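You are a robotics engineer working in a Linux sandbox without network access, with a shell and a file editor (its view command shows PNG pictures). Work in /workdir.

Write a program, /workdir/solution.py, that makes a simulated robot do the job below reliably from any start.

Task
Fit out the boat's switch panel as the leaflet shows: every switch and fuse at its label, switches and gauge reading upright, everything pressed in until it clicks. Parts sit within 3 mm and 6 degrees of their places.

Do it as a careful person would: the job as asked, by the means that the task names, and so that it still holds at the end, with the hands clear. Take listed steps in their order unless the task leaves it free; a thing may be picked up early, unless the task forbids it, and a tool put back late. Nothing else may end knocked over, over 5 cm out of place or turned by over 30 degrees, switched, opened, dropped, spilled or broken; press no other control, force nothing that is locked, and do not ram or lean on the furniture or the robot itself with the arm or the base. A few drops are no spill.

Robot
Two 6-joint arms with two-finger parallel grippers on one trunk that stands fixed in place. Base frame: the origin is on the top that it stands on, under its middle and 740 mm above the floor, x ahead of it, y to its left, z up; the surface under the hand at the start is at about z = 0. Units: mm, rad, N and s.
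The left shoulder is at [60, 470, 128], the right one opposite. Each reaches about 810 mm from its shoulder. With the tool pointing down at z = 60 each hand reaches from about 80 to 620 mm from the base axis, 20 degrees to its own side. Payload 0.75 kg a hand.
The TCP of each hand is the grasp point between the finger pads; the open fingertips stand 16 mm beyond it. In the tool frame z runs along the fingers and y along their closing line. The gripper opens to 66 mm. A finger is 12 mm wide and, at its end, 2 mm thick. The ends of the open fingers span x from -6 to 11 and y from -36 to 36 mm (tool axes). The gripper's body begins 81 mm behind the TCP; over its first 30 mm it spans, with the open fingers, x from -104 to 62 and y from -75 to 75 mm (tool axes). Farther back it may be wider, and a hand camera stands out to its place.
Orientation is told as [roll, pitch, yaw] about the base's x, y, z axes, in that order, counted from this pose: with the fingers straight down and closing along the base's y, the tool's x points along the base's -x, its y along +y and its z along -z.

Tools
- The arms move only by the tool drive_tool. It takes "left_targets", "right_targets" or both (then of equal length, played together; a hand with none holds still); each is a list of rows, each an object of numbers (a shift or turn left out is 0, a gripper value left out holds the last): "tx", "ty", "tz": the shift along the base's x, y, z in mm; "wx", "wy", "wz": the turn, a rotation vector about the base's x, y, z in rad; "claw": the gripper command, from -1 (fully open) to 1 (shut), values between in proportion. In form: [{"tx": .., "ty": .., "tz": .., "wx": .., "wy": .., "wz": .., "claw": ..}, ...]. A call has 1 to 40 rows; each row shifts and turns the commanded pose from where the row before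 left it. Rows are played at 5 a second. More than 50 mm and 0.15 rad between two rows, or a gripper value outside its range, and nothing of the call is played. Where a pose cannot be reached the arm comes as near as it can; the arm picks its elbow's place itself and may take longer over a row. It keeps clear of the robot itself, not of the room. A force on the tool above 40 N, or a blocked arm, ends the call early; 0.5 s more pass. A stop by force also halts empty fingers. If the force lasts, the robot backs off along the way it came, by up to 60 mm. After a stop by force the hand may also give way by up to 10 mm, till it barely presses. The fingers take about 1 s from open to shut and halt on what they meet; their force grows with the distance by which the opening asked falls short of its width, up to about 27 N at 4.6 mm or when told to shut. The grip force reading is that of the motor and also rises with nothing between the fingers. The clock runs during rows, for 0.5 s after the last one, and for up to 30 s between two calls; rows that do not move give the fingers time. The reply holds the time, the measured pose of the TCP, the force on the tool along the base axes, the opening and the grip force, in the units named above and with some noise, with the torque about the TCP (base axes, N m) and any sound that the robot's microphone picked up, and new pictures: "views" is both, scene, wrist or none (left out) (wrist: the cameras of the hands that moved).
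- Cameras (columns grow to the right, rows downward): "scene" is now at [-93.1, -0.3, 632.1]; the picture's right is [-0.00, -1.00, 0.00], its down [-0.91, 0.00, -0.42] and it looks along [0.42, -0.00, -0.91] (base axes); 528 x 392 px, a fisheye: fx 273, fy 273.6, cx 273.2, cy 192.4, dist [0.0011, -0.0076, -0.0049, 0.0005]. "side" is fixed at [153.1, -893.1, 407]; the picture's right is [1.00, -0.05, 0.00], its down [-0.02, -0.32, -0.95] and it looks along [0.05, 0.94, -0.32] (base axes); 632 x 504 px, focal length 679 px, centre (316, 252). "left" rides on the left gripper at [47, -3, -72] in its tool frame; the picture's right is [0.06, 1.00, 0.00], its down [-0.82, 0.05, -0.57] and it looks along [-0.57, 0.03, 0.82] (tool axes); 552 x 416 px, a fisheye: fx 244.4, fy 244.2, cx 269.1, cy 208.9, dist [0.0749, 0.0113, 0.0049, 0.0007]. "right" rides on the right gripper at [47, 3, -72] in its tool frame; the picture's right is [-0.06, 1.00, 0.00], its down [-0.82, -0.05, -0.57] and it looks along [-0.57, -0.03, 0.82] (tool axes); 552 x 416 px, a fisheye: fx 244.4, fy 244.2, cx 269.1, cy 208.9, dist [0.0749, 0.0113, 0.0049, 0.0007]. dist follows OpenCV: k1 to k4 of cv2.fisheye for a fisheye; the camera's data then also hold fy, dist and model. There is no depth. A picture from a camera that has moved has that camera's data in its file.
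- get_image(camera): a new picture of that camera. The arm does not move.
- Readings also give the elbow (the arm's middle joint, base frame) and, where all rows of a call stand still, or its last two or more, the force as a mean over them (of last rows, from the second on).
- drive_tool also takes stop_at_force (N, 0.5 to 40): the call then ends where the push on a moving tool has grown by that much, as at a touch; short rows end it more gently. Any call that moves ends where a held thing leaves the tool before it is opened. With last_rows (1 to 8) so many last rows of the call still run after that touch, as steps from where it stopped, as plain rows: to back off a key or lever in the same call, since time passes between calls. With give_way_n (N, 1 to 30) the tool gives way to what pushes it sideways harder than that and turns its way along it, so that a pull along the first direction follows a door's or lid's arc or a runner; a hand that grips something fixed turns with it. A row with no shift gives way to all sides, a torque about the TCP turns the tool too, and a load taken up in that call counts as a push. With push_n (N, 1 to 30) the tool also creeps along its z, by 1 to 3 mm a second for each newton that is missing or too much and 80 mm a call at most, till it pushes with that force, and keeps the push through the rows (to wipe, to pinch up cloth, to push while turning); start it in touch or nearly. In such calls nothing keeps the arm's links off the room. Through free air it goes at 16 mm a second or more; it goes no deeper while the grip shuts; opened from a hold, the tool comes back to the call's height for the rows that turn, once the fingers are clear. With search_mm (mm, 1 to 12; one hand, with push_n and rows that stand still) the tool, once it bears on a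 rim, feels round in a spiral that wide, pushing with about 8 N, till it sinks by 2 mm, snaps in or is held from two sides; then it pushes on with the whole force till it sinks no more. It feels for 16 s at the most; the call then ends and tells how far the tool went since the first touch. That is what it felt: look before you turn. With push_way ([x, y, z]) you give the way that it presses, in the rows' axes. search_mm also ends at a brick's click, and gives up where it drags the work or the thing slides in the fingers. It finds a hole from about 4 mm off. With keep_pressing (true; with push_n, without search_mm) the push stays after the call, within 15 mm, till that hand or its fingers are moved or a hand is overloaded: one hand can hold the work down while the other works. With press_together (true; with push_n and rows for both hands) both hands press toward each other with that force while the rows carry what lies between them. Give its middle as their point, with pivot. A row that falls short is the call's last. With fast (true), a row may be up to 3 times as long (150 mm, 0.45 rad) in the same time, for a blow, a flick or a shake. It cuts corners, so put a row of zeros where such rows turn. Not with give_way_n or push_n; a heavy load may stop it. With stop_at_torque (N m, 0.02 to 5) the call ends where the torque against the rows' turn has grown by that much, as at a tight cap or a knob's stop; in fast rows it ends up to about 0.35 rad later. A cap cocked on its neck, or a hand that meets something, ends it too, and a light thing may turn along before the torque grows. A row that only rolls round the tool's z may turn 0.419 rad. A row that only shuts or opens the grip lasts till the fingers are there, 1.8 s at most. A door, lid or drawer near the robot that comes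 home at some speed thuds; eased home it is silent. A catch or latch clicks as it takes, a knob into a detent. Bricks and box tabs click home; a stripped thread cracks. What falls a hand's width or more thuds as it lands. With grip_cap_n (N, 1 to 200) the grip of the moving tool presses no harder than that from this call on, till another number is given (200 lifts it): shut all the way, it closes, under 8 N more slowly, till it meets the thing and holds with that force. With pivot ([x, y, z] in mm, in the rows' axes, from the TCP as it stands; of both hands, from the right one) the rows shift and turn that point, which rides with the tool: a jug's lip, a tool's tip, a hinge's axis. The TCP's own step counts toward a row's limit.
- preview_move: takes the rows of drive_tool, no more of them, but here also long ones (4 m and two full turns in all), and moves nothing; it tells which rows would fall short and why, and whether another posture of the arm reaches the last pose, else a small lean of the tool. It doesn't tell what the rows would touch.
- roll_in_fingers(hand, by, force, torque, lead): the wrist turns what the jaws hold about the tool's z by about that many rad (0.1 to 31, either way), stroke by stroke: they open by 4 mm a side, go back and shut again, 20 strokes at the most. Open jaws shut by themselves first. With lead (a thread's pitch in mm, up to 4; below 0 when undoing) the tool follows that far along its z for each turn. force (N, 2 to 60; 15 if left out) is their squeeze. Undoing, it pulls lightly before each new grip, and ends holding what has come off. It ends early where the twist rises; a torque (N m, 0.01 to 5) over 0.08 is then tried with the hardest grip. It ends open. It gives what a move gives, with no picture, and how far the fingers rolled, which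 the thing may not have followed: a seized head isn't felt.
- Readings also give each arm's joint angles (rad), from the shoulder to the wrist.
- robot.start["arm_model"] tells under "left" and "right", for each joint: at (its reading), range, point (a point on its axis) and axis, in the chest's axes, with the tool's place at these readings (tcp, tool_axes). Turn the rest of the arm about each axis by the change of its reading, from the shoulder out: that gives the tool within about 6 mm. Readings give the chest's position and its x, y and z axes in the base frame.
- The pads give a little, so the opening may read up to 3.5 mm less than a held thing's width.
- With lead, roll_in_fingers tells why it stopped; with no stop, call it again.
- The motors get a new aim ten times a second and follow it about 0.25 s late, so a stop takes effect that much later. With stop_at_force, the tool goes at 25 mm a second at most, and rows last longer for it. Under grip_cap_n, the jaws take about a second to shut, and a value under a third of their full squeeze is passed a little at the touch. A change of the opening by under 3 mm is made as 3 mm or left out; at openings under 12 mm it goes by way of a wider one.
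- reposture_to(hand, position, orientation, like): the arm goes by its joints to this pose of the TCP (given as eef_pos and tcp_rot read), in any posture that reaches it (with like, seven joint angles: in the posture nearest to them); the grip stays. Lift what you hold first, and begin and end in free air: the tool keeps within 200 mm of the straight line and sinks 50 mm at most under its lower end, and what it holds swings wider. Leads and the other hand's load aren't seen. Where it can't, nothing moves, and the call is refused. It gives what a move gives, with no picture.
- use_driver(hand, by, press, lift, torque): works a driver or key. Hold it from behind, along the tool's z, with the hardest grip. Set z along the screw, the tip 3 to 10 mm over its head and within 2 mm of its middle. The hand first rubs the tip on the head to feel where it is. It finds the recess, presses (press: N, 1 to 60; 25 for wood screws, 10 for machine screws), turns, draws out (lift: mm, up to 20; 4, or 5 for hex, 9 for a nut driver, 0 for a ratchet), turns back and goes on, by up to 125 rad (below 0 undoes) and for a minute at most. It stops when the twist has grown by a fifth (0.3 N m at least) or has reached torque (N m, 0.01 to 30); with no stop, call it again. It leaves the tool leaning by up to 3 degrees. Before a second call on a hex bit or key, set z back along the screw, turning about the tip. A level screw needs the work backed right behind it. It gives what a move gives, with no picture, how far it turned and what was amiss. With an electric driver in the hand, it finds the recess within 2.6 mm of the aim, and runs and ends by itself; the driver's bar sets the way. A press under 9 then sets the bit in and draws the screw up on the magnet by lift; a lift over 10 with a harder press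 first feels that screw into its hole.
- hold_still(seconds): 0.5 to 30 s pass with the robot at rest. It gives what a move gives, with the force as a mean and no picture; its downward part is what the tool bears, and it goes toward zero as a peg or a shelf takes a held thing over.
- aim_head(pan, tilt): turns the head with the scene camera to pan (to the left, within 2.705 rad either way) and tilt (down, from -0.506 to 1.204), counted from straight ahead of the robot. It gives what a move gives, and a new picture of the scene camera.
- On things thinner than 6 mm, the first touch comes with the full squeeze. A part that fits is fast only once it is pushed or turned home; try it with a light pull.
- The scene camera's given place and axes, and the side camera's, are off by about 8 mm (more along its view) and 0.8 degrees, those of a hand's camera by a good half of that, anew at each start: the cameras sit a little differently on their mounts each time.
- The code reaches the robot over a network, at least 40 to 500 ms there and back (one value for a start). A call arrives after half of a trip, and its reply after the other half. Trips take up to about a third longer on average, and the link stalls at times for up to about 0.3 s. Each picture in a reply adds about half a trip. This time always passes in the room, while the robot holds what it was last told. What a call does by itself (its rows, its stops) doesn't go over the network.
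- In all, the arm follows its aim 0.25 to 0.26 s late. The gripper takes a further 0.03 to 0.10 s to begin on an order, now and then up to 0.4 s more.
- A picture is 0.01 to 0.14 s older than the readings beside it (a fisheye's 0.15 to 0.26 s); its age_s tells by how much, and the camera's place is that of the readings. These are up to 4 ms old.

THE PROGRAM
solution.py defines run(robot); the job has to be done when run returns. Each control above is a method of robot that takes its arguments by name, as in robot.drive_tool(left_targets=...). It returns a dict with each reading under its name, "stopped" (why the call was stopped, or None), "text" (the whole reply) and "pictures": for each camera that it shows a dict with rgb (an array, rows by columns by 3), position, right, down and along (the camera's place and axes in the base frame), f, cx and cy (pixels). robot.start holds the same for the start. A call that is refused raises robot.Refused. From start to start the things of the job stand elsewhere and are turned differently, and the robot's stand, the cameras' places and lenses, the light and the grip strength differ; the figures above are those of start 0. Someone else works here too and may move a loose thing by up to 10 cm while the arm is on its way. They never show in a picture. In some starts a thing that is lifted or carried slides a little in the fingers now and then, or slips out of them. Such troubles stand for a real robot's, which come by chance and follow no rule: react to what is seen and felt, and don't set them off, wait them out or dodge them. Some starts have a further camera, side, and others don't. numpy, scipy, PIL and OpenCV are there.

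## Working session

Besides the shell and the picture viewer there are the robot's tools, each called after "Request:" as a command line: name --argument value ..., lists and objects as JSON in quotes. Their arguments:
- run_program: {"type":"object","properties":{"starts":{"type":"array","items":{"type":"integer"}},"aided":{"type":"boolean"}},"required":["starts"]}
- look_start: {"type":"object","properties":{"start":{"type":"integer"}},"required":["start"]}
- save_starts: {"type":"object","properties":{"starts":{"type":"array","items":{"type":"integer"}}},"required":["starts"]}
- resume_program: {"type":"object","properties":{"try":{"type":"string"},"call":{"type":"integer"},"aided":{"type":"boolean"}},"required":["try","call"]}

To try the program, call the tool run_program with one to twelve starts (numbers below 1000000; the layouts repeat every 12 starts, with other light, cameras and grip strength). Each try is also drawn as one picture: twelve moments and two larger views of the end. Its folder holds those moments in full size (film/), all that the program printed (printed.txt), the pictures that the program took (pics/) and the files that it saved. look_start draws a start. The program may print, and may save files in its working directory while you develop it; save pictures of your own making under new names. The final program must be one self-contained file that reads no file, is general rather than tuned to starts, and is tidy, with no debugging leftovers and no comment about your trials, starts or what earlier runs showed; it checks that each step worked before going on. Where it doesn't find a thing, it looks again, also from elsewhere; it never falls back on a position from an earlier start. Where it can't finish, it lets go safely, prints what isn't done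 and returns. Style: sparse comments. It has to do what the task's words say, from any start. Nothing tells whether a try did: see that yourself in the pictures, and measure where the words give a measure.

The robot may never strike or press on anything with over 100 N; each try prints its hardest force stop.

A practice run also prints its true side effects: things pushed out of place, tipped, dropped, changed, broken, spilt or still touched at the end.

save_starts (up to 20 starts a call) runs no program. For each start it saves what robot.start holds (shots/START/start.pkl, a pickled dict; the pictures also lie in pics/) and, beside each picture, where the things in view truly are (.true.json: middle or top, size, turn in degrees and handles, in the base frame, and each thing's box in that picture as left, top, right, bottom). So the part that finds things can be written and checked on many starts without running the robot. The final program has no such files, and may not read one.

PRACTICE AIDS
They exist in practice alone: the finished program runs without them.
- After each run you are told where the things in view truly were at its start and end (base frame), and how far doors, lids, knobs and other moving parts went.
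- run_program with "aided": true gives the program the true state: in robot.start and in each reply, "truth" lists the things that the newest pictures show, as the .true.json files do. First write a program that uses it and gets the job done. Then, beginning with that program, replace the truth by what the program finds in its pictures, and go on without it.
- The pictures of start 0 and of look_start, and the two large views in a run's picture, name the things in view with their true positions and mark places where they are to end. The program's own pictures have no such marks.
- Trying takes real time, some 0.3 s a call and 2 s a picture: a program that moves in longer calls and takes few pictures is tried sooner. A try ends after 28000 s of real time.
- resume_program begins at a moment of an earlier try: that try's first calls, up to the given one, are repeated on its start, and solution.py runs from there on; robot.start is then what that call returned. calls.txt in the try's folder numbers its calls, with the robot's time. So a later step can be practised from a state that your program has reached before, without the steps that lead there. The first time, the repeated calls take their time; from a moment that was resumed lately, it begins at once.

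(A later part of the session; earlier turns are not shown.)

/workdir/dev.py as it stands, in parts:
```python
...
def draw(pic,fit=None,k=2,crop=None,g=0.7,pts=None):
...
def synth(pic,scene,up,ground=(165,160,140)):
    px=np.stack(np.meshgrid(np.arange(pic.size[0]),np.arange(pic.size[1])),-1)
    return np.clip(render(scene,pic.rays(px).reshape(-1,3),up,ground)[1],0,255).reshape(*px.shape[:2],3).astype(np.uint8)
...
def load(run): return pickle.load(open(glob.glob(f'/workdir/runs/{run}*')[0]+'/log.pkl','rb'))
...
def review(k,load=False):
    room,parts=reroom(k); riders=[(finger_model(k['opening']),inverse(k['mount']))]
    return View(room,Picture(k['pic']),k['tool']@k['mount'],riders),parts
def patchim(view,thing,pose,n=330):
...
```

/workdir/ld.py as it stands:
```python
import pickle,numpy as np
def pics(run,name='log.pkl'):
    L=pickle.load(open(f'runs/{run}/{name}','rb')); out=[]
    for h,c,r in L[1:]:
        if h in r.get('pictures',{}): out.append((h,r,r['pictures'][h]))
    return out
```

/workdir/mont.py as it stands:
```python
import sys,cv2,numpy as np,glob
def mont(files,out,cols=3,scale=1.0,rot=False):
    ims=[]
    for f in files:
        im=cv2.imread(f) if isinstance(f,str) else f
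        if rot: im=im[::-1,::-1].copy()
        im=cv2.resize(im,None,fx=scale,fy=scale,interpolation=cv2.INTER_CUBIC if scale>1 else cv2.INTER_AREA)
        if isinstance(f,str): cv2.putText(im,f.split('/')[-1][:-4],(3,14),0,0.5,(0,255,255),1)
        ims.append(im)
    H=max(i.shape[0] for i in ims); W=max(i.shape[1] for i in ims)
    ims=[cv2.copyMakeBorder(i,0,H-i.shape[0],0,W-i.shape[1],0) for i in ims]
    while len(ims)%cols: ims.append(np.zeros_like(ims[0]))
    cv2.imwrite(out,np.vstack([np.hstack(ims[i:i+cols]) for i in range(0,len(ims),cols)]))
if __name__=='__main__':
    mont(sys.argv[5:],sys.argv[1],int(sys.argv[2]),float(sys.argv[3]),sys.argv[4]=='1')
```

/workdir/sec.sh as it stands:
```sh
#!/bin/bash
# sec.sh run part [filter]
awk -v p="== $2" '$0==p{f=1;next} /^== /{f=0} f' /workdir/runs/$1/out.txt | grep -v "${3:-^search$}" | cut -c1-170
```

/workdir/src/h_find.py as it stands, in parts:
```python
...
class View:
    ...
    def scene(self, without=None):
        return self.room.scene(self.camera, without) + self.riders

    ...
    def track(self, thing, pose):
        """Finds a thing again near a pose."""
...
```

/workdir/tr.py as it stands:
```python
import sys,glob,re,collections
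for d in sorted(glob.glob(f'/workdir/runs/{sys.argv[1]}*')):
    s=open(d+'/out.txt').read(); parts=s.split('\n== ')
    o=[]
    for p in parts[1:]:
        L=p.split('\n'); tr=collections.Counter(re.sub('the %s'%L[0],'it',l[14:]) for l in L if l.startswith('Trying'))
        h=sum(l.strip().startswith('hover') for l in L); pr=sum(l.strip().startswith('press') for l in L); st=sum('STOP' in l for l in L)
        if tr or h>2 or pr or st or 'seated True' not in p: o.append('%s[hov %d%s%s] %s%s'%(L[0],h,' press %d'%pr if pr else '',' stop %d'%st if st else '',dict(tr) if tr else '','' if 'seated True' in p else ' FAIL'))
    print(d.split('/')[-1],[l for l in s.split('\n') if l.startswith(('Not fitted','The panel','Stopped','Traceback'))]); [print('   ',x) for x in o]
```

```bash
cd /workdir; python3 tr.py 031; grep -h ODD runs/031_*/out.txt | grep -v "heard: snap$" | cut -c1-300 | head -30; ./sec.sh 031_start100 outlet "^search\|panel q" | head -120
```

```text
031_start100 ['Stopped: the next step has to wait for this one.', 'Not fitted: outlet, dust cap.']
    white switch[hov 1 press 3] 
    yellow switch[hov 1 press 3] 
    outlet[hov 0] {'it is not where it was.': 9} FAIL
    outlet[hov 0] {'it is not where it was.': 10} FAIL
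031_start101 ['The panel is fitted out.']
    orange fuse[hov 10] {'it does not enter.': 1}
031_start102 ['The panel is fitted out.']
031_start103 ['The panel is fitted out.']
    green switch[hov 1] {'the fingers have missed it.': 1}
    yellow switch[hov 1] {'it is not where it was.': 1}
031_start104 ['The panel is fitted out.']
031_start105 ['The panel is fitted out.']
    red switch[hov 1 press 2] 
    white switch[hov 1 stop 1] 
    green switch[hov 3] 
031_start106 ['The panel is fitted out.']
    yellow switch[hov 1 press 2] 
    dust cap[hov 1 press 2] 
031_start107 ['The panel is fitted out.']
031_start108 ['The panel is fitted out.']
031_start109 ['The panel is fitted out.']
    outlet[hov 1 press 3] 
031_start111 ['The panel is fitted out.']
    purple fuse[hov 4] 
ODD 1 [219] stopped in row # (right hand): the force on the tool passed its limit at # N (the readings are from after the stop); the commanded pose is now the measured one
plan right 180 1.40 42.30 False False [ 79.2 -139.7 14.1] 83
pre 0.96 [-0.2 4.4 -0.1 4.4 0.2 -0.6]
plan right 180 1.40 42.30 False False [ 79.2 -139.7 14.1] 83
pre 0.94 [ 0.1 -0.7 0.4 -0.4 -0.1 -0.1]
grip 27.20 [-0. -1.8 -0.3 -0. 0.1 -0.3]
hold firm q 0.83 like 0.74 merit 6.35 [-0.1 0.1 0.3 -0. -0.3 0.5]
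hold firm q 0.87 like 0.77 merit 6.45 [-0. -0. 0.1 0. 0.1 0.1]
pre 0.93 [ 0. 0.9 1.8 -0.6 0.3 -0. ]
plan right 180 -0.50 49.90 False True [ 60. -140. 0.] 0
pre 0.63 [ 0.2 -0.5 0.1 0.2 -1.2 0.2]
plan right 180 -0.50 49.90 False True [ 60. -140. 0.] 0
pre 0.06 [ 2.2 -0.6 13.4 0.3 -1. -0.2]
Trying again: the outlet is not where it was.
overview 0.55
stand 0.80
plan right 180 -0.50 49.90 False True [ 60. -140. 0.] 0
pre 0.64 [ 0.2 -0.1 0.3 0.4 -0.6 0.1]
plan right 180 -0.50 49.90 False True [ 60. -140. 0.] 0
pre 0.00 False
Trying again: the outlet is not where it was.
overview 0.56
stand 0.80
plan right 180 -0.50 49.90 False True [ 60. -140. 0.] 0
pre 0.63 [ 0.3 -0.2 0.1 0.4 -0.9 -0.2]
plan right 180 -0.50 49.90 False True [ 60. -140. 0.] 0
pre 0.21 [ -70.5 91. -600.8 -118. -2. 135.6]
Trying again: the outlet is not where it was.
overview 0.55
stand 0.80
plan right 180 -0.50 49.90 False True [ 60. -140. 0.] 0
pre 0.66 [ 0.1 0.1 0.4 0.1 -0.8 -0.3]
plan right 180 -0.50 49.90 False True [ 60. -140. 0.] 0
pre 0.00 False
Trying again: the outlet is not where it was.
overview 0.56
stand 0.80
plan right 180 -0.50 49.90 False True [ 60. -140. 0.] 0
pre 0.70 [-0. -0.1 0.1 0.2 -0.6 -0.3]
plan right 180 -0.50 49.90 False True [ 60. -140. 0.] 0
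pre 0.00 False
Trying again: the outlet is not where it was.
overview 0.55
stand 0.81
plan right 180 -0.50 49.90 False True [ 60. -140. 0.] 0
pre 0.66 [ 0.1 -0.1 0.5 0.1 -0.9 -0.1]
plan right 180 -0.50 49.90 False True [ 60. -140. 0.] 0
pre 0.05 [ 2.8 -10.3 17.8 -14.4 -1. 2.3]
Trying again: the outlet is not where it was.
overview 0.54
stand 0.81
plan right 180 -0.50 49.90 False True [ 60. -140. 0.] 0
pre 0.68 [ 0.2 -0.3 -0.2 0.2 -0.9 0. ]
plan right 180 -0.50 49.90 False True [ 60. -140. 0.] 0
pre 0.06 [ 1.7 -1.5 13.1 -2.4 0.4 0.3]
Trying again: the outlet is not where it was.
overview 0.54
stand 0.80
plan right 180 -0.50 49.90 False True [ 60. -140. 0.] 0
pre 0.69 [ 0.2 0.3 0.4 0.4 -0.7 0. ]
plan right 180 -0.50 49.90 False True [ 60. -140. 0.] 0
pre 0.02 [ 2.9 -9.5 17.3 -13.1 -1. 1.9]
Trying again: the outlet is not where it was.
overview 0.55
stand 0.81
plan right 180 -0.50 49.90 False True [ 60. -140. 0.] 0
pre 0.69 [ 0.2 -0.6 0.4 0.1 -0.9 0.2]
plan right 180 -0.50 49.90 False True [ 60. -140. 0.] 0
pre 0.04 [ 2.7 -9.2 17. -12.9 -0.9 2. ]
Trying again: the outlet is not where it was.
plan right 180 -0.50 49.90 False True [ 60. -140. 0.] 0
pre 0.67 [-0.2 -1.1 0.8 0.8 0.3 -0.2]
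plan right 180 -0.50 49.90 False True [ 60. -140. 0.] 0
pre 0.02 [ 2.6 -10. 17.4 -14.7 -0.4 2. ]
Trying again: the outlet is not where it was.
overview 0.55
stand 0.80
plan right 180 -0.50 49.90 False True [ 60. -140. 0.] 0
pre 0.69 [ 0.3 -0.1 0.4 0.3 -0.8 -0.1]
plan right 180 -0.50 49.90 False True [ 60. -140. 0.] 0
pre 0.07 [ -70.1 91.7 -508.2 -176.9 -0.1 23.1]
Trying again: the outlet is not where it was.
overview 0.55
stand 0.81
plan right 180 -0.50 49.90 False True [ 60. -140. 0.] 0
pre 0.66 [ 0.3 -0.3 0.1 0.1 -0.6 0.1]
plan right 180 -0.50 49.90 False True [ 60. -140. 0.] 0
pre 0.06 [ 1.6 -2. 13.1 -1.4 0.8 0.2]
Trying again: the outlet is not where it was.
overview 0.55
stand 0.81
plan right 180 -0.50 49.90 False True [ 60. -140. 0.] 0
pre 0.70 [ 0.1 0.1 0.2 0.2 -0.6 -0.4]
plan right 180 -0.50 49.90 False True [ 60. -140. 0.] 0
pre 0.03 [ 2.8 -6.7 16.9 -6.8 -1.1 1.1]
Trying again: the outlet is not where it was.
overview 0.54
stand 0.80
plan right 180 -0.50 49.90 False True [ 60. -140. 0.] 0
pre 0.68 [ 0.2 -0.6 0.5 -0. -0.9 0.4]
plan right 180 -0.50 49.90 False True [ 60. -140. 0.] 0
pre 0.12 [ 2.6 -7.9 11. -9.6 -3.4 1.5]
Trying again: the outlet is not where it was.
overview 0.55
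stand 0.81
plan right 180 -0.50 49.90 False True [ 60. -140. 0.] 0
pre 0.67 [ 0.2 -0.2 0.3 0.1 -0.8 0.3]
plan right 180 -0.50 49.90 False True [ 60. -140. 0.] 0
pre 0.08 [ 1.7 -5.7 12.8 -7.8 0.4 1. ]
Trying again: the outlet is not where it was.
overview 0.55
stand 0.81
plan right 180 -0.50 49.90 False True [ 60. -140. 0.] 0
pre 0.67 [-0. -0.1 0.5 0.4 -0.5 0.1]
plan right 180 -0.50 49.90 False True [ 60. -140. 0.] 0
pre 0.06 [ 1.9 -1.6 13.5 -1. -0. 0.1]
Trying again: the outlet is not where it was.
overview 0.55
stand 0.80
plan right 180 -0.50 49.90 False True [ 60. -140. 0.] 0
pre 0.70 [ 0.1 -0.2 0.3 0.2 -0.6 0.2]
```

```bash
cd /workdir && export OMP_NUM_THREADS=1; python3 - <<'E'
from dev import *
K=[k for k in load('031_start100') if k['tag']=='pre' and k['part']=='outlet']
out=[]
for i in (2,3,4):
    v,parts=review(K[i]); p=parts['outlet']; X=K[i]['poses']['outlet']
    if X is None: X=K[3]['poses']['outlet']
    pic=v.picture
    out.append(cv2.resize(draw(pic,None,1),(450,400)))
    out+=patchim(v,p,X,400)[:2]
    p.pose=X
    out.append(synth(pic,v.scene(),v.up)[::-1,::-1,::-1])
    print(v.track(p,X)[0],v.gain)
out=[cv2.resize(np.ascontiguousarray(o),(450,400)) for o in out]
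mont(out,'v/a.png',4)
E
./sec.sh 030_start16 outlet "^search\|panel q" | head -20
```

```text
0.9292783225888694 [0.94 1.02 1.09]
0.6317571938844898 [0.99 1.08 1.17]
0.06355455223833319 [1.19 1.3  1.4 ]
plan right 180 1.40 42.30 False False [ 79.2 -139.7 14.1] 83
pre 0.98 [ 0.3 3.7 0. 3.4 -0.7 -0.4]
plan right 180 1.40 42.30 False False [ 79.2 -139.7 14.1] 83
pre 0.96 [ 0.2 -0.4 0.1 -0.2 -0.4 -0.4]
grip 27.20 [-0.6 -0.2 -0.4 -0. -0.1 -0.9]
hold firm q 0.85 like 0.71 merit 5.94 [-0.2 0. 0.2 -0.1 -0.7 0.7]
hold firm q 0.95 like 0.84 merit 6.41 [-0.1 -0.1 0.1 -0. -0. 0.1]
pre 0.91 [ 0. 1.1 -0.3 -0.3 -0.1 -0.2]
plan right 180 -0.50 49.90 False True [ 60. -140. 0.] 0
pre 0.79 [ 0.1 -0.6 -0.1 0.2 -0.7 -0.1]
plan right 180 -0.50 49.90 False True [ 60. -140. 0.] 0
pre 0.56 [ 0.2 -0.3 0.3 -0.5 -0.4 0.3]
grip 33.80 [ 0.2 -0.3 -0.1 -0.1 0.1 -0.1]
hold firm q 0.58 like 0.51 merit 4.67 [ 0.4 0. 0.2 -0. -0.1 -0. ]
hold firm q 0.70 like 0.54 merit 5.30 [-0. -0. -0.1 0. -0.1 0. ]
pre 0.91 [-1.7 -0.2 0.2 0. -0. -0. ]
plan right 60 0.00 49.90 True True [ 185.5 -146.4 18. ] 0
pre 0.84 [-0.3 -0.7 0.1 0. -0. 0. ]
plan right 45 0.00 49.90 True True [ 185.5 -146.4 18. ] 0
pre 0.82 [ 0.2 0.4 -0.1 0.1 -0.1 0. ]
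```

View /workdir/v/a.png

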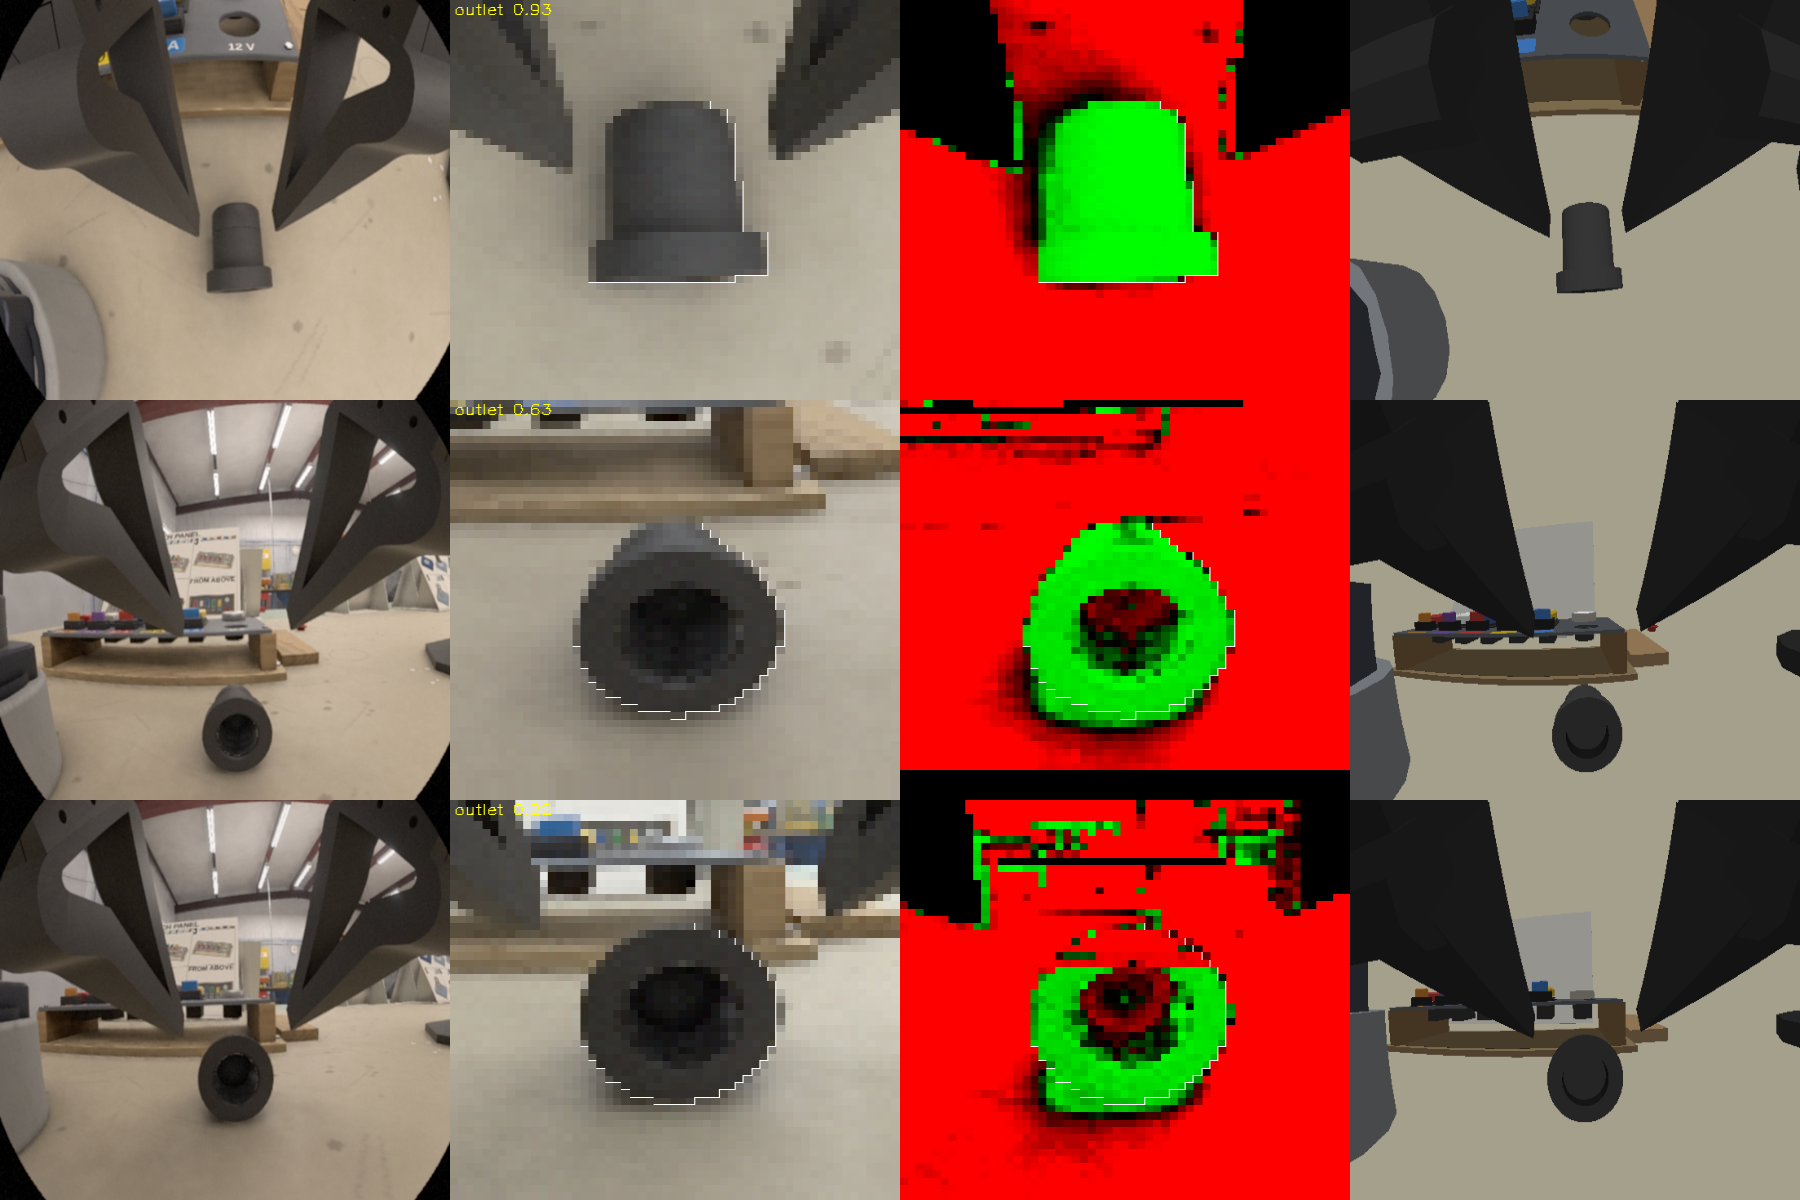

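```bash
cd /workdir && ./sec.sh 031_start101 "orange fuse" "^search" | head -110; echo; ./sec.sh 031_start105 "white switch" "^search" | head -40
```

```text
plan right 0 0.40 19.20 True True [129.9 120.6 49. ] 0
pre 0.89 [-0.4 0.1 0. -0. -0. -2.7]
neighbour red fuse 0.52 [ 0.3 -0.4 -0. -0. -0. 0.4]
plan right 0 0.40 19.20 True True [129.9 120.6 49. ] 0
pre 0.88 [-0.5 0.4 -0. -0. 0. -0. ]
neighbour red fuse 0.48 [-0. -0.4 -0. -0. -0. 0.4]
grip 3.70 [-0.2 -0.2 -0.5 0.2 0.1 -0. ]
hold firm q 0.74 like 0.32 merit 3.47 [-0.6 -0. -0. 0. -0.1 -0. ]
hold loose q 0.77 like 0.43 merit 3.85 [-0.8 -0.1 1. -0.1 -5.4 -0.2]
panel q 0.92 sup 397 [-0.6 0.9 -0.1 0. -0.1 -0.1]
hold firm q 0.91 like 0.80 merit 5.23 [ 0.2 -0. -0.1 -0.1 -0.1 -0.1]
 hover [-1.8 -0.1 6.6 0. 0.9 -0.3] 2
 dip [-1.6 -0.1 6.5 0. 0.8 -0.3] -1
 push [ 0. 0. -4.] [-1.7 -0.2 5.3 -0.1 0.5 0.1] 10
 push [ 0 0 -6] [-1.6 -0.2 5.3 -0.2 0.3 0.1] 12
 push [ 0 0 -8] [-1.6 -0.2 5.3 -0.3 0.2 0.2] 9
 push [ 0 0 -12] [-1.8 -0.2 5. -0.4 0.4 0.2] 12
panel q 0.90 sup 373 [-0.2 -0.1 0.1 -0.1 -0.1 -0.1]
hold firm q 0.86 like 0.90 merit 5.38 [-0.1 -0.1 -0.1 -0.1 -0.2 -0.1]
 hover [ 1.3 0.7 14.9 0.2 -0.1 0.1] -1
 dip [ 0.9 1. 11. 0.3 0.2 0. ] 2
 push [ 0. 0. -4.] [-2.8 -0.1 6.6 -0.1 1. 0.2] 3
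 push [ 0 0 -6] [-2.7 -0.1 6.5 -0.2 0.6 0.1] 8
 push [ 0 0 -8] [-2.7 -0.1 6.5 -0.1 0.5 0.2] 9
 push [ 0 0 -12] [-2.7 -0.1 6.4 -0.6 0.6 0.5] 9
panel q 0.90 sup 354 [ 0. -0.1 0. -0.1 -0.1 -0.1]
hold firm q 0.91 like 0.94 merit 5.52 [-0.2 -0.1 -0.1 0. -0.2 -0.1]
 hover [ 3.3 0.4 17.9 1. -0.8 -2. ] -1
 dip [ 3.1 0.6 11.6 1.2 -0.2 -2. ] 0
 push [ 0. 0. -4.] [-1.7 -0.1 5.9 -0. 0.6 -0.1] 3
 push [ 0 0 -6] [-1.7 -0. 5.8 -0.3 0.3 0.1] 7
 push [ 0 0 -8] [-1.7 -0.1 5.8 -0.4 0.3 0.1] 4
 push [ 0 0 -12] [-2.4 -0.2 5.5 -0.6 0.6 0.3] 11
panel q 0.89 sup 358 [-0.2 -0.1 -0.1 -0. -0. -0. ]
hold firm q 0.90 like 0.74 merit 4.98 [-0.5 -0. -0.1 -0.1 -0.3 -0. ]
 hover [ 0.3 -0.7 13.9 0.1 -0.4 0.6] -2
 dip [-0.1 -0.5 12.6 0.2 -0.2 0.6] 2
 push [ 0. 0. -4.] [-3.5 -2.9 11. -0.2 0.7 0.1] 2
 push [ 0 0 -6] [-4.4 -2.7 9.3 -0.2 0.8 0.1] 5
 push [ 0 0 -8] [-4.3 -2.7 9.1 -0.2 0.8 0.1] 6
 push [ 0 0 -12] [-3.3 -0.9 6.6 -0.7 0.8 0.2] 6
panel q 0.90 sup 363 [-0.1 0.7 -0.1 0.1 -0. -0.1]
hold firm q 0.88 like 0.70 merit 4.82 [-0.6 -0. -0.1 -0.1 -0.3 -0. ]
 hover [ 1.7 1.3 24.4 0.1 -0.1 -0. ] -2
 dip [ 1.7 1.2 15.6 0.3 0.5 -0.2] 2
 push [ 0. 0. -4.] [-3.1 0.8 7.5 0.1 1.5 -0.2] 1
 push [ 0 0 -6] [-2. 0.9 5.5 -0.1 0.7 -0.2] 6
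 push [ 0 0 -8] [-2.1 0.9 5.5 -0.2 0.5 0.3] 8
 push [ 0 0 -12] [-2. 0.9 5.4 -0.6 0.6 0.3] 8
panel q 0.90 sup 361 [-0.4 -0.2 0. -0. -0. -0.1]
hold firm q 0.85 like 0.76 merit 4.95 [-0.5 0. -0.1 -0.2 -0.2 -0. ]
 hover [ 1. -0.4 17.6 0.6 -0.5 -1.3] -4
 dip [ 0.6 -0. 17.5 0.7 -0.4 -1.3] -1
 push [ 0. 0. -4.] [-3.6 -0.7 15.3 0.2 0.8 -0.4] -1
 push [ 0 0 -6] [-6.3 -1.1 11.4 -0. 1.3 -0.1] 1
 push [ 0 0 -8] [-7.4 -0.8 9.8 0. 1.5 -0.1] 7
 push [ 0 0 -12] [-4.9 1.3 9. -0.4 0.9 0.5] 3
panel q 0.89 sup 367 [ 0.3 -0.6 -0. -0.1 -0.1 0. ]
hold firm q 0.92 like 0.69 merit 4.80 [-0.6 -0. -0.1 -0.1 -0.2 -0. ]
 hover [ 1. -0.2 17. 0.4 -0.6 -0.3] -3
 dip [-0.2 0.2 11.9 0.7 0.2 -0.3] -1
 push [ 0. 0. -4.] [-3.2 -2. 8.2 -0.1 0.8 -0.2] 0
 push [ 0 0 -6] [-2.9 -1.9 6.7 -0.1 0.7 -0.2] 6
 push [ 0 0 -8] [-2.9 -1.9 6.7 -0.1 0.6 -0.2] 7
 push [ 0 0 -12] [-2.9 -1.9 6.7 -0.6 0.6 0. ] 9
panel q 0.89 sup 364 [-0. -0. 0. -0. -0. -0.1]
hold firm q 0.84 like 0.71 merit 4.76 [-0.6 0. -0.1 -0.1 -0.2 -0. ]
 hover [ 2.8 -0. 18.4 -0.7 -0.3 0.5] -2
 dip [ 1.8 -0.1 10.4 -0.7 0.4 0.5] 1
 push [ 0. 0. -4.] [-1.8 -0. 5.3 -0.2 0.6 0.2] 1
 push [ 0 0 -6] [-1.8 -0.1 5.3 -0.2 0.3 0.2] 7
 push [ 0 0 -8] [-1.8 -0.1 5.3 -0.2 0.3 0.2] 10
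 push [ 0 0 -12] [-2.2 -0.1 5.2 -0.5 0.7 0.4] 10
panel q 0.90 sup 361 [-0.1 -0. 0.1 0. -0. -0.1]
hold firm q 0.88 like 0.63 merit 4.60 [-0.7 -0. -0.1 -0.1 -0.2 -0. ]
 hover [-0.9 -0.1 9.8 0.2 -0.2 -0.3] -1
 dip [-0.1 -0.5 10.4 0.1 -0.4 -0.4] 2
 push [ 0. 0. -4.] [-3.7 -1.3 8. -0.1 0.5 -0.1] 1
 push [ 0 0 -6] [-3.7 -1.3 8. -0.1 0.5 -0.1] 4
 push [ 0 0 -8] [-3.7 -1. 7.3 -0.1 0.5 -0.1] 6
 push [ 0 0 -12] [-4.1 -0.8 6.8 -0.7 0.8 0.2] 7
Trying again: the orange fuse does not enter.
overview 0.72
stand 0.76
panel q 0.91 sup 374 [-0.2 -0.1 0.1 0. -0. -0. ]
hold firm q 0.78 like 0.58 merit 4.37 [-0.8 0. -0.1 -0.1 -0.1 0. ]
 hover [ 0.9 0. 11.7 0.1 -0.3 -0.1] -1
 dip [ 0.5 0.2 5.5 0.2 0.2 -0.1] 1
 push [ 0. 0. -4.] [ 0.1 0.5 4.4 -0.2 0.1 0. ] 5
 push [ 0 0 -6] [ 0. 0.5 4.3 -0.2 0. 0. ] 11
 push [ 0 0 -10] [-1.2 0.7 3.1 -0.3 0.5 0.4] 10
 push [ 0 0 -14] [-1.3 0.6 2.9 -0.5 0.5 0.4] 17
*** snap 828.40
 push [ 6. 0. -14.] [-0.1 0.4 0.5 -0. 0.3 0.1] 18
panel q 0.93 sup 350 [-0.1 -0.1 -0. 0. 0. -0. ]
sits q 0.83 rate 0.84 marks 0.00 [ 0.6 -0.3 0.3 0.3 0.2 2. ]
seated True True

plan right 0 0.00 53 True True [122.5 -80.7 28. ] 0
pre 0.74 [-2. 0.7 -0.5 0. 0. -1.2]
marks 0.8873617 0.00
plan right 0 0.00 53 True True [122.5 -80.7 28. ] 0
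pre 0.63 [ 0. 0. -0.5 0. 0.1 -0. ]
marks 0.86149865 0.00
STOP stopped in row 8 (right hand): the force on the tool passed its limit at 40 N (the readings are from after the stop); the commanded pose is now the measured one 219.
grip 37.80 [ 4. 1.3 1.4 -0.4 0.2 0.1]
hold firm q 0.60 like 0.84 merit 6.43 [ 0.1 -0.1 0. 0.3 1.2 -0.1]
panel q 0.83 sup 666 [ 0.2 0.1 0.1 0. -0. 0. ]
hold firm q 0.69 like 0.85 merit 6.57 [ 0.3 0. 0.2 0.1 -0.6 0. ]
 hover [ 4.3 -0.7 41.3 0.8 0.2 -1.2] -4
 dip [ 0.9 0.9 21.4 1.5 3.1 -1.2] 5
 push [ 0. 0. -4.] [-0.9 0.6 12.2 0.7 1.1 -0. ] 0
 deep [ 0.5 -0. 3.8 0.1 -0.1 -0. ] 6
 push [ 0 0 -6] [-0.2 0.4 1.5 0.1 0.2 -0.2] 4
 push [ 0 0 -10] [-0.1 0.4 1.1 0.1 0.1 -0.1] 13
*** snap 265.80
 push [ 0 0 -14] [ 0.3 0.6 -0.1 0.2 -0. -0. ] 17
panel q 0.82 sup 746 [-0.1 -0.4 -0. 0.1 0. -0.1]
sits q 0.97 rate 0.81 marks 0.86 [ 0.2 -0. -0.1 -0. 0.1 -0. ]
seated True True
```

```bash
cd /workdir && ./sec.sh 031_start103 "green switch" "^search" | head -14; echo;  ./sec.sh 031_start106 "orange fuse" "^search" | tail -7; ./sec.sh 031_start106 "dust cap" "^search" | tail -22; for r in runs/03[01]*; do ./sec.sh $(basename $r) outlet | grep sits; done
```

```text
plan left 0 0.20 53 True True [225. -55. 28.] 0
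pre 0.80 [-0.1 -0.2 -0. 0. -0.1 -0.7]
marks 0.6938026 0.00
plan left 0 0.20 53 True True [225. -55. 28.] 0
pre 0.80 [ 0.2 -0. -0.4 0.1 -0.1 0.1]
marks 0.6681004 0.00
grip 40.60 [ 0.4 -0.3 0.8 -0.2 -0.2 0.7]
Trying again: the fingers have missed the green switch.
overview 0.82
stand 0.54
plan left 0 0.20 53 True True [225. -55. 28.] 0
pre 0.82 [ 1.4 0.9 -0. 0. -0.1 -0.5]
marks 0.7250458 0.00
plan left 0 0.20 53 True True [225. -55. 28.] 0

 push [ 0 0 -10] [-0.7 -0. 4.4 -0.3 0.2 0.2] 16
 push [ 0 0 -14] [-0.6 0. 4.2 -0.7 0.2 0.5] 17
*** snap 617.30
 push [ 6. 0. -14.] [ 0.1 0. -0.6 -0. 0.2 0.1] 18
panel q 0.88 sup 341 [ 0. 0.1 -0.1 -0.2 0. -0.1]
sits q 0.74 rate 0.90 marks 0.00 [ 0. -0.1 0.1 0.1 0. -0.3]
seated True True
panel q 0.79 sup 288 [-0.5 -0.2 0.3 -0. 0.2 0. ]
hold firm q 0.86 like 0.61 merit 5.40 [ 0.4 0.2 -0. 0.1 -0.5 -0. ]
 hover [-0.3 -2. 16.1 -5.9 -0.6 -1.8] -3
 dip [-0.1 0. 3.9 -3.9 -0.8 -1.8] 0
 deep [-0.3 -0.3 2.6 0.2 -0.1 -0.3] 4
 push [ 0 0 -6] [-0.3 0. 1.8 0.3 -0.1 -0.3] 9
 push [ 0 0 -10] [-0.4 0.1 1.7 0.3 0. -0.3] 14
 push [ 0 0 -14] [-0.4 0.1 1.7 0.3 0.1 -0.3] 18
 push [ 0 0 -18] [-0.4 0. 1.6 0.3 0.1 -0.4] 23
 push [ 0 0 -22] [-0.3 0.3 0.9 0.3 0.1 -0.2] 25
panel q 0.78 sup 269 [-0.2 0.4 0.3 -0. 0.1 0.1]
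sits q 1.00 rate 0.96 marks 0.00 [-0.1 0.1 2.1 -0.3 0. -0. ]
seated False False
press 8 [ 1.3 0.2 0.3 0. -0.1 0.2] 15
*** snap 1160.40
press 14 [ 1. 0.3 -0.9 -0.1 -0.4 0.4] 22
panel q 0.93 sup 529 [-0.1 -0. 0.2 -0.3 -0. 0.1]
sits q 1.00 rate 0.98 marks 0.00 [ 0.1 -0.1 0.4 0.2 0. -0. ]
seated True True
The panel is fitted out.
ODD 13 [189, 266, 337, 416, 536, 617, 695, 776] heard: snap
cpu 49
sits q 0.75 rate 0.07 marks 0.00 [ 0. 0.1 0. -0. 0. -0. ]
sits q 0.84 rate -0.03 marks 0.00 [-0.1 0. 0.5 -0. -0.1 -0. ]
sits q 0.77 rate -0.06 marks 0.00 [-0. 0.1 0.3 -0.2 0. 0. ]
sits q 0.70 rate 0.11 marks 0.00 [-0.1 -0.1 0.2 0.1 -0.1 0. ]
sits q 0.85 rate 0.07 marks 0.00 [-0. 0. 0.4 -0. -0. 0. ]
sits q 0.86 rate 0.05 marks 0.00 [ 0.1 -0. 0.3 0. 0.1 0. ]
sits q 0.84 rate 0.01 marks 0.00 [-0.1 -0.1 0.4 0.1 -0.1 -0. ]
sits q 0.81 rate -0.04 marks 0.00 [-0.1 -0. 0.4 0. -0.1 0. ]
sits q 0.81 rate -0.01 marks 0.00 [ 0. -0. 0.3 0. 0. -0. ]
sits q 0.85 rate 0.01 marks 0.00 [ 0. -0. 0.5 0. 0. -0. ]
sits q 0.79 rate -0.01 marks 0.00 [-0. 0.1 0.3 -0.1 -0. 0. ]
sits q 0.86 rate 0.05 marks 0.00 [ 0.1 -0. 0.3 0.1 -0. -0. ]
sits q 0.83 rate -0.05 marks 0.00 [ 0. -0.2 2.1 0.1 -0. -0. ]
sits q 0.86 rate -0.01 marks 0.00 [-0.1 -0. 0.5 -0. -0.1 -0. ]
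sits q 0.85 rate 0.02 marks 0.00 [-0.1 0. 0.4 -0.1 -0. 0. ]
```

```bash
cd /workdir && cat > lt.py <<'E'
import pickle,sys,numpy as np
np.set_printoptions(precision=0,suppress=True,linewidth=220,formatter={'float':lambda x:'%4.0f'%x})
T=pickle.load(open('/workdir/runs/%s/trace.pkl'%sys.argv[1],'rb')); a,b=map(float,sys.argv[2:4]); last={}
for t in T:
    if t['aim'] is None: continue
    p=last.get(t['hand'],t); last[t['hand']]=t
    if a<=t['time']<=b:
        print('%.0f'%t['time'],t['hand'][0],'/'.join(t['by'][-3:])[:22].ljust(22),'dq',(t['q']-p['q'])*1e3,'lag',(t['aim']-t['q'])*1e3,'L',t['lags'][:,1:3].ravel()*1e3,'F',t['force'],'z %.1f'%t['pose'][2,3])
E
grep -n "snap" runs/031_start101/out.txt | head -7; python3 lt.py 031_start101 545 625
```

```text
41:*** snap 164.00
64:*** snap 223.20
89:*** snap 279.50
110:*** snap 346.20
133:*** snap 428.00
232:*** snap 828.40
251:*** snap 907.40
545 r aim/trim/step          dq [   0    0   -1    7   -1   -2] lag [   1  -23   -7   -2    2    2] L [ -22  -14  -24   -2] F [   0    2   -1] z 94.1
547 r run/enter/dip          dq [   0    6    1    1   -1    1] lag [   1   -8   -9   -0    3   -0] L [ -22  -14  -24   -2] F [  -1   -4    2] z 90.2
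549 r enter/push/bear        dq [   0   -0   12   -9    1    0] lag [   0  -21    5    1    0    1] L [ -22  -14  -24   -2] F [   1   10    3] z 85.8
550 r enter/push/bear        dq [  -0   -6   13    1  -15   -1] lag [   1   -7    4   -2    7    1] L [ -22  -14  -24   -2] F [   1   11    8] z 85.7
551 r enter/push/bear        dq [  -0   -0    1    1   -1   -1] lag [   1   -2    7   -5   12    2] L [ -22  -14  -24   -2] F [   1    8    9] z 85.7
553 r enter/push/bear        dq [   3   -0    0   -8   -1   -1] lag [  -2    8   12   -2   21    3] L [ -22  -14  -24   -2] F [  -1    2    9] z 85.6
554 r aim/go/follow          dq [  -2    2  -23    8   16    2] lag [  -1  -27  -12    3    3    4] L [ -22  -14  -24   -2] F [  -1   -9   -4] z 91.9
556 r aim/settle/step        dq [   0    0   10   -1   -5    2] lag [   0  -29   -9    2    7   -1] L [ -22  -14  -24   -2] F [   3   16    0] z 88.5
557 r aim/settle/step        dq [  -0   -2   -1    3   -2   -1] lag [   1  -29  -10   -2    4    2] L [ -22  -15  -25   -3] F [   2   16    1] z 90.3
558 r aim/settle/step        dq [   0   -1   -1    1    3    1] lag [   1  -29  -10   -0    7   -0] L [ -22  -15  -26   -5] F [   2   10   -2] z 90.8
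560 r aim/settle/step        dq [   0    0   -6    4   -0   -2] lag [   1  -30   -5   -2    3    2] L [ -22  -15  -26   -6] F [   2   17    1] z 92.7
561 r aim/settle/step        dq [  -0   -0    0    6   -1   -2] lag [   1  -30  -11   -4    3    2] L [ -22  -15  -27   -6] F [   1   11   -0] z 93.0
563 r aim/settle/step        dq [   0   -0   -0   -3    2    0] lag [   1  -30  -10   -7    0    0] L [ -22  -15  -27   -6] F [  -0    1   -4] z 93.1
564 r run/aim/relax          dq [  -0   -1    1   -0   -3    0] lag [   1  -24  -11   -0    5    0] L [ -22  -15  -27   -6] F [   3   15    0] z 93.3
565 r aim/go/follow          dq [   0   -0   11   -0  -11   -2] lag [  -1  -24  -11   -4    5    4] L [ -22  -15  -27   -6] F [   2   16    2] z 90.1
567 r aim/settle/step        dq [   1   -0  -11   -0    9    0] lag [  -3  -25   -0   -0   -1    0] L [ -22  -15  -27   -6] F [  -1   -1   -1] z 93.5
568 r aim/settle/step        dq [  -3   -0    7    2   -8   -5] lag [  -1  -24   -6   -2    2    5] L [ -22  -15  -27   -5] F [   1   12    2] z 91.9
570 r aim/settle/step        dq [  -0   -1    1    1   -2   -0] lag [  -1  -23  -11   -7    3    0] L [ -22  -15  -27   -5] F [  -2   -7   -3] z 92.0
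571 r aim/settle/step        dq [  -1    1   -5    2    1   -7] lag [  -0  -23   -3  -10    7    7] L [ -22  -15  -26   -5] F [   1    6    1] z 93.4
573 r aim/settle/step        dq [  -0    0   -4   -6    4    7] lag [  -0  -23    2   -5   -2    9] L [ -22  -15  -26   -5] F [  -0    5    1] z 94.5
574 r aim/settle/step        dq [   0   -0    6   -0    1   -1] lag [  -1  -22   -4   -3    1    6] L [ -22  -15  -25   -4] F [   1   10    2] z 92.1
576 r aim/trim/step          dq [  -0   -0   -1   -4    2    4] lag [  -1  -23   -9    2   -7    1] L [ -22  -15  -25   -4] F [  -2  -10   -3] z 92.3
577 r aim/trim/step          dq [   0    0   -1   -5   -7    6] lag [  -1  -24   -8    8    0   -1] L [ -22  -15  -25   -4] F [   1    8    1] z 93.1
578 r aim/trim/step          dq [  -0    0   -1    8    2    2] lag [  -1  -24   -8    0    3    3] L [ -22  -15  -25   -4] F [   0    2   -1] z 93.3
580 r aim/trim/step          dq [  -0   -1   -3   -1    4    5] lag [  -1  -22   -6    1   -3   -0] L [ -22  -15  -25   -4] F [   0    4    1] z 95.0
581 r aim/trim/step          dq [   0   -0   -1   -3    5    5] lag [  -1  -23   -8    5   -4   -0] L [ -22  -15  -25   -4] F [   1    1   -0] z 95.0
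583 r aim/trim/step          dq [   0    0   -1   -3    2    9] lag [  -1  -24   -8    9   -5   -4] L [ -22  -15  -25   -4] F [  -1   -5   -2] z 95.1
584 r aim/trim/step          dq [  -0    0   -4    7    2    4] lag [  -1  -24   -6    2   -7    1] L [ -22  -15  -25   -4] F [  -2   -9   -1] z 96.2
586 r aim/trim/step          dq [  -0   -0   -0    3   -2    3] lag [  -1  -23   -9   -2   -2    2] L [ -22  -15  -25   -4] F [   1    2   -0] z 96.7
587 r aim/trim/step          dq [  -0    0   -0    6   -2   -2] lag [  -0  -24   -9   -8    1    6] L [ -22  -15  -25   -4] F [  -0    1   -2] z 96.9
588 r aim/trim/step          dq [   0    0    1   -5    0    1] lag [  -1  -24  -10   -2    3    4] L [ -22  -15  -25   -4] F [  -1   -7   -3] z 96.3
590 r aim/trim/step          dq [   0   -0   -0    5   -1    5] lag [  -1  -23   -9   -8    1    0] L [ -22  -15  -25   -4] F [   1    2   -0] z 96.7
591 r aim/trim/step          dq [   0   -1    2   -4   -6    3] lag [  -1  -22  -11   -5   10    2] L [ -22  -15  -25   -4] F [   1    5   -1] z 97.1
593 r run/enter/dip          dq [  -0   12   -3    2    1   -1] lag [  -0  -11   -6   -4    0    6] L [ -22  -15  -25   -4] F [  -1  -10    0] z 90.8
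594 r enter/push/bear        dq [   2   -3   21  -11   -4  -33] lag [  -1  -22   -3   -4   13    3] L [ -22  -15  -25   -4] F [   3   18    3] z 85.1
596 r enter/push/bear        dq [   2   -5   10   -4  -11   -2] lag [  -3   -8    1   -2   13    3] L [ -22  -15  -25   -4] F [   2   15    7] z 85.0
597 r enter/push/bear        dq [   0   -0    0   -1   -0    1] lag [  -3   -3    4   -3   17    2] L [ -22  -15  -25   -4] F [  -0    1    4] z 85.0
599 r enter/push/bear        dq [   1    1   -3   -4    6   -1] lag [  -4    4   13   -3   20    4] L [ -22  -15  -25   -4] F [   1   10   11] z 84.8
600 r aim/go/follow          dq [  -1   -1  -16   13   16    4] lag [  -4  -27  -18   -3    4    1] L [ -22  -15  -25   -4] F [  -0   -4   -6] z 90.2
602 r aim/settle/step        dq [  -2   -1   -3    3    1    3] lag [  -2  -29   -5   -4    0    2] L [ -22  -15  -25   -4] F [   1    1   -3] z 91.5
603 r aim/settle/step        dq [   1    0   -5   -3    1    4] lag [  -2  -30   -4    2   -0    1] L [ -22  -15  -26   -4] F [   1   12    1] z 93.1
604 r run/aim/relax          dq [  -0   -0    1    1   -5   -1] lag [  -1  -24  -11   -3    6    6] L [ -22  -15  -27   -4] F [   1   14    2] z 93.3
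606 r aim/go/follow          dq [  -0   -0   18   -4  -14   -1] lag [  -1  -24   -7   -2    4   -3] L [ -22  -15  -27   -4] F [   2   12    2] z 87.8
607 r aim/settle/step        dq [  -0   -0    6   -2   -7    8] lag [  -1  -29  -14    1   15   -3] L [ -22  -15  -27   -5] F [   3   17   -0] z 86.2
609 r aim/settle/step        dq [  -0   -1   -2    0    7   -9] lag [  -1  -28  -22   -2   10   -2] L [ -22  -15  -27   -6] F [   0   -1   -5] z 87.1
610 r aim/settle/step        dq [  -0    0   -4    0    4   -2] lag [  -1  -25  -10   -2    7    4] L [ -22  -18  -27   -7] F [   0    3   -2] z 88.2
611 r aim/settle/step        dq [   0   -1   -8   -0    2   -1] lag [  -1  -24   -3   -1    2    3] L [ -22  -19  -27   -8] F [   0    8    1] z 91.6
613 r aim/settle/step        dq [  -0    0    7    1   -1   -1] lag [  -1  -25   -9   -2    5    3] L [ -22  -18  -27   -7] F [   4   14    1] z 89.0
614 r aim/trim/step          dq [  -1   -0   -1    3    3   -4] lag [   0  -25  -12   -2   -6    6] L [ -22  -18  -27   -7] F [  -0   -4   -2] z 89.1
616 r aim/trim/step          dq [  -0    0   -1    3    2   -3] lag [  -1  -25  -12   -1   -9    5] L [ -22  -18  -27   -7] F [  -1   -4   -2] z 89.3
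617 r aim/trim/step          dq [  -0   -1   -3    0   -7    0] lag [  -1  -24  -10   -2   -2    2] L [ -22  -18  -27   -7] F [  -0    0   -1] z 91.3
618 r aim/trim/step          dq [   1   -1    1    4   -5   -3] lag [  -2  -24  -13   -5    9    5] L [ -22  -18  -27   -7] F [   1    8    0] z 91.8
620 r aim/trim/step          dq [  -0   -0    0    4    1   -1] lag [  -1  -24  -13  -11    8    3] L [ -22  -18  -27   -7] F [  -1   -0   -2] z 91.9
621 r aim/trim/step          dq [  -1    1   -2   -7    1   -1] lag [  -0  -25  -11   -4    7    3] L [ -22  -18  -27   -7] F [   0    3   -2] z 92.1
622 r aim/trim/step          dq [   0   -0   -1    1    1   -1] lag [  -1  -25  -12   -4    9    3] L [ -22  -18  -27   -7] F [  -1   -1   -2] z 92.4
624 r aim/trim/step          dq [  -0   -0    0   -2    0   -1] lag [  -1  -24  -13   -2   10    3] L [ -22  -18  -27   -7] F [   0    1   -2] z 92.6
```

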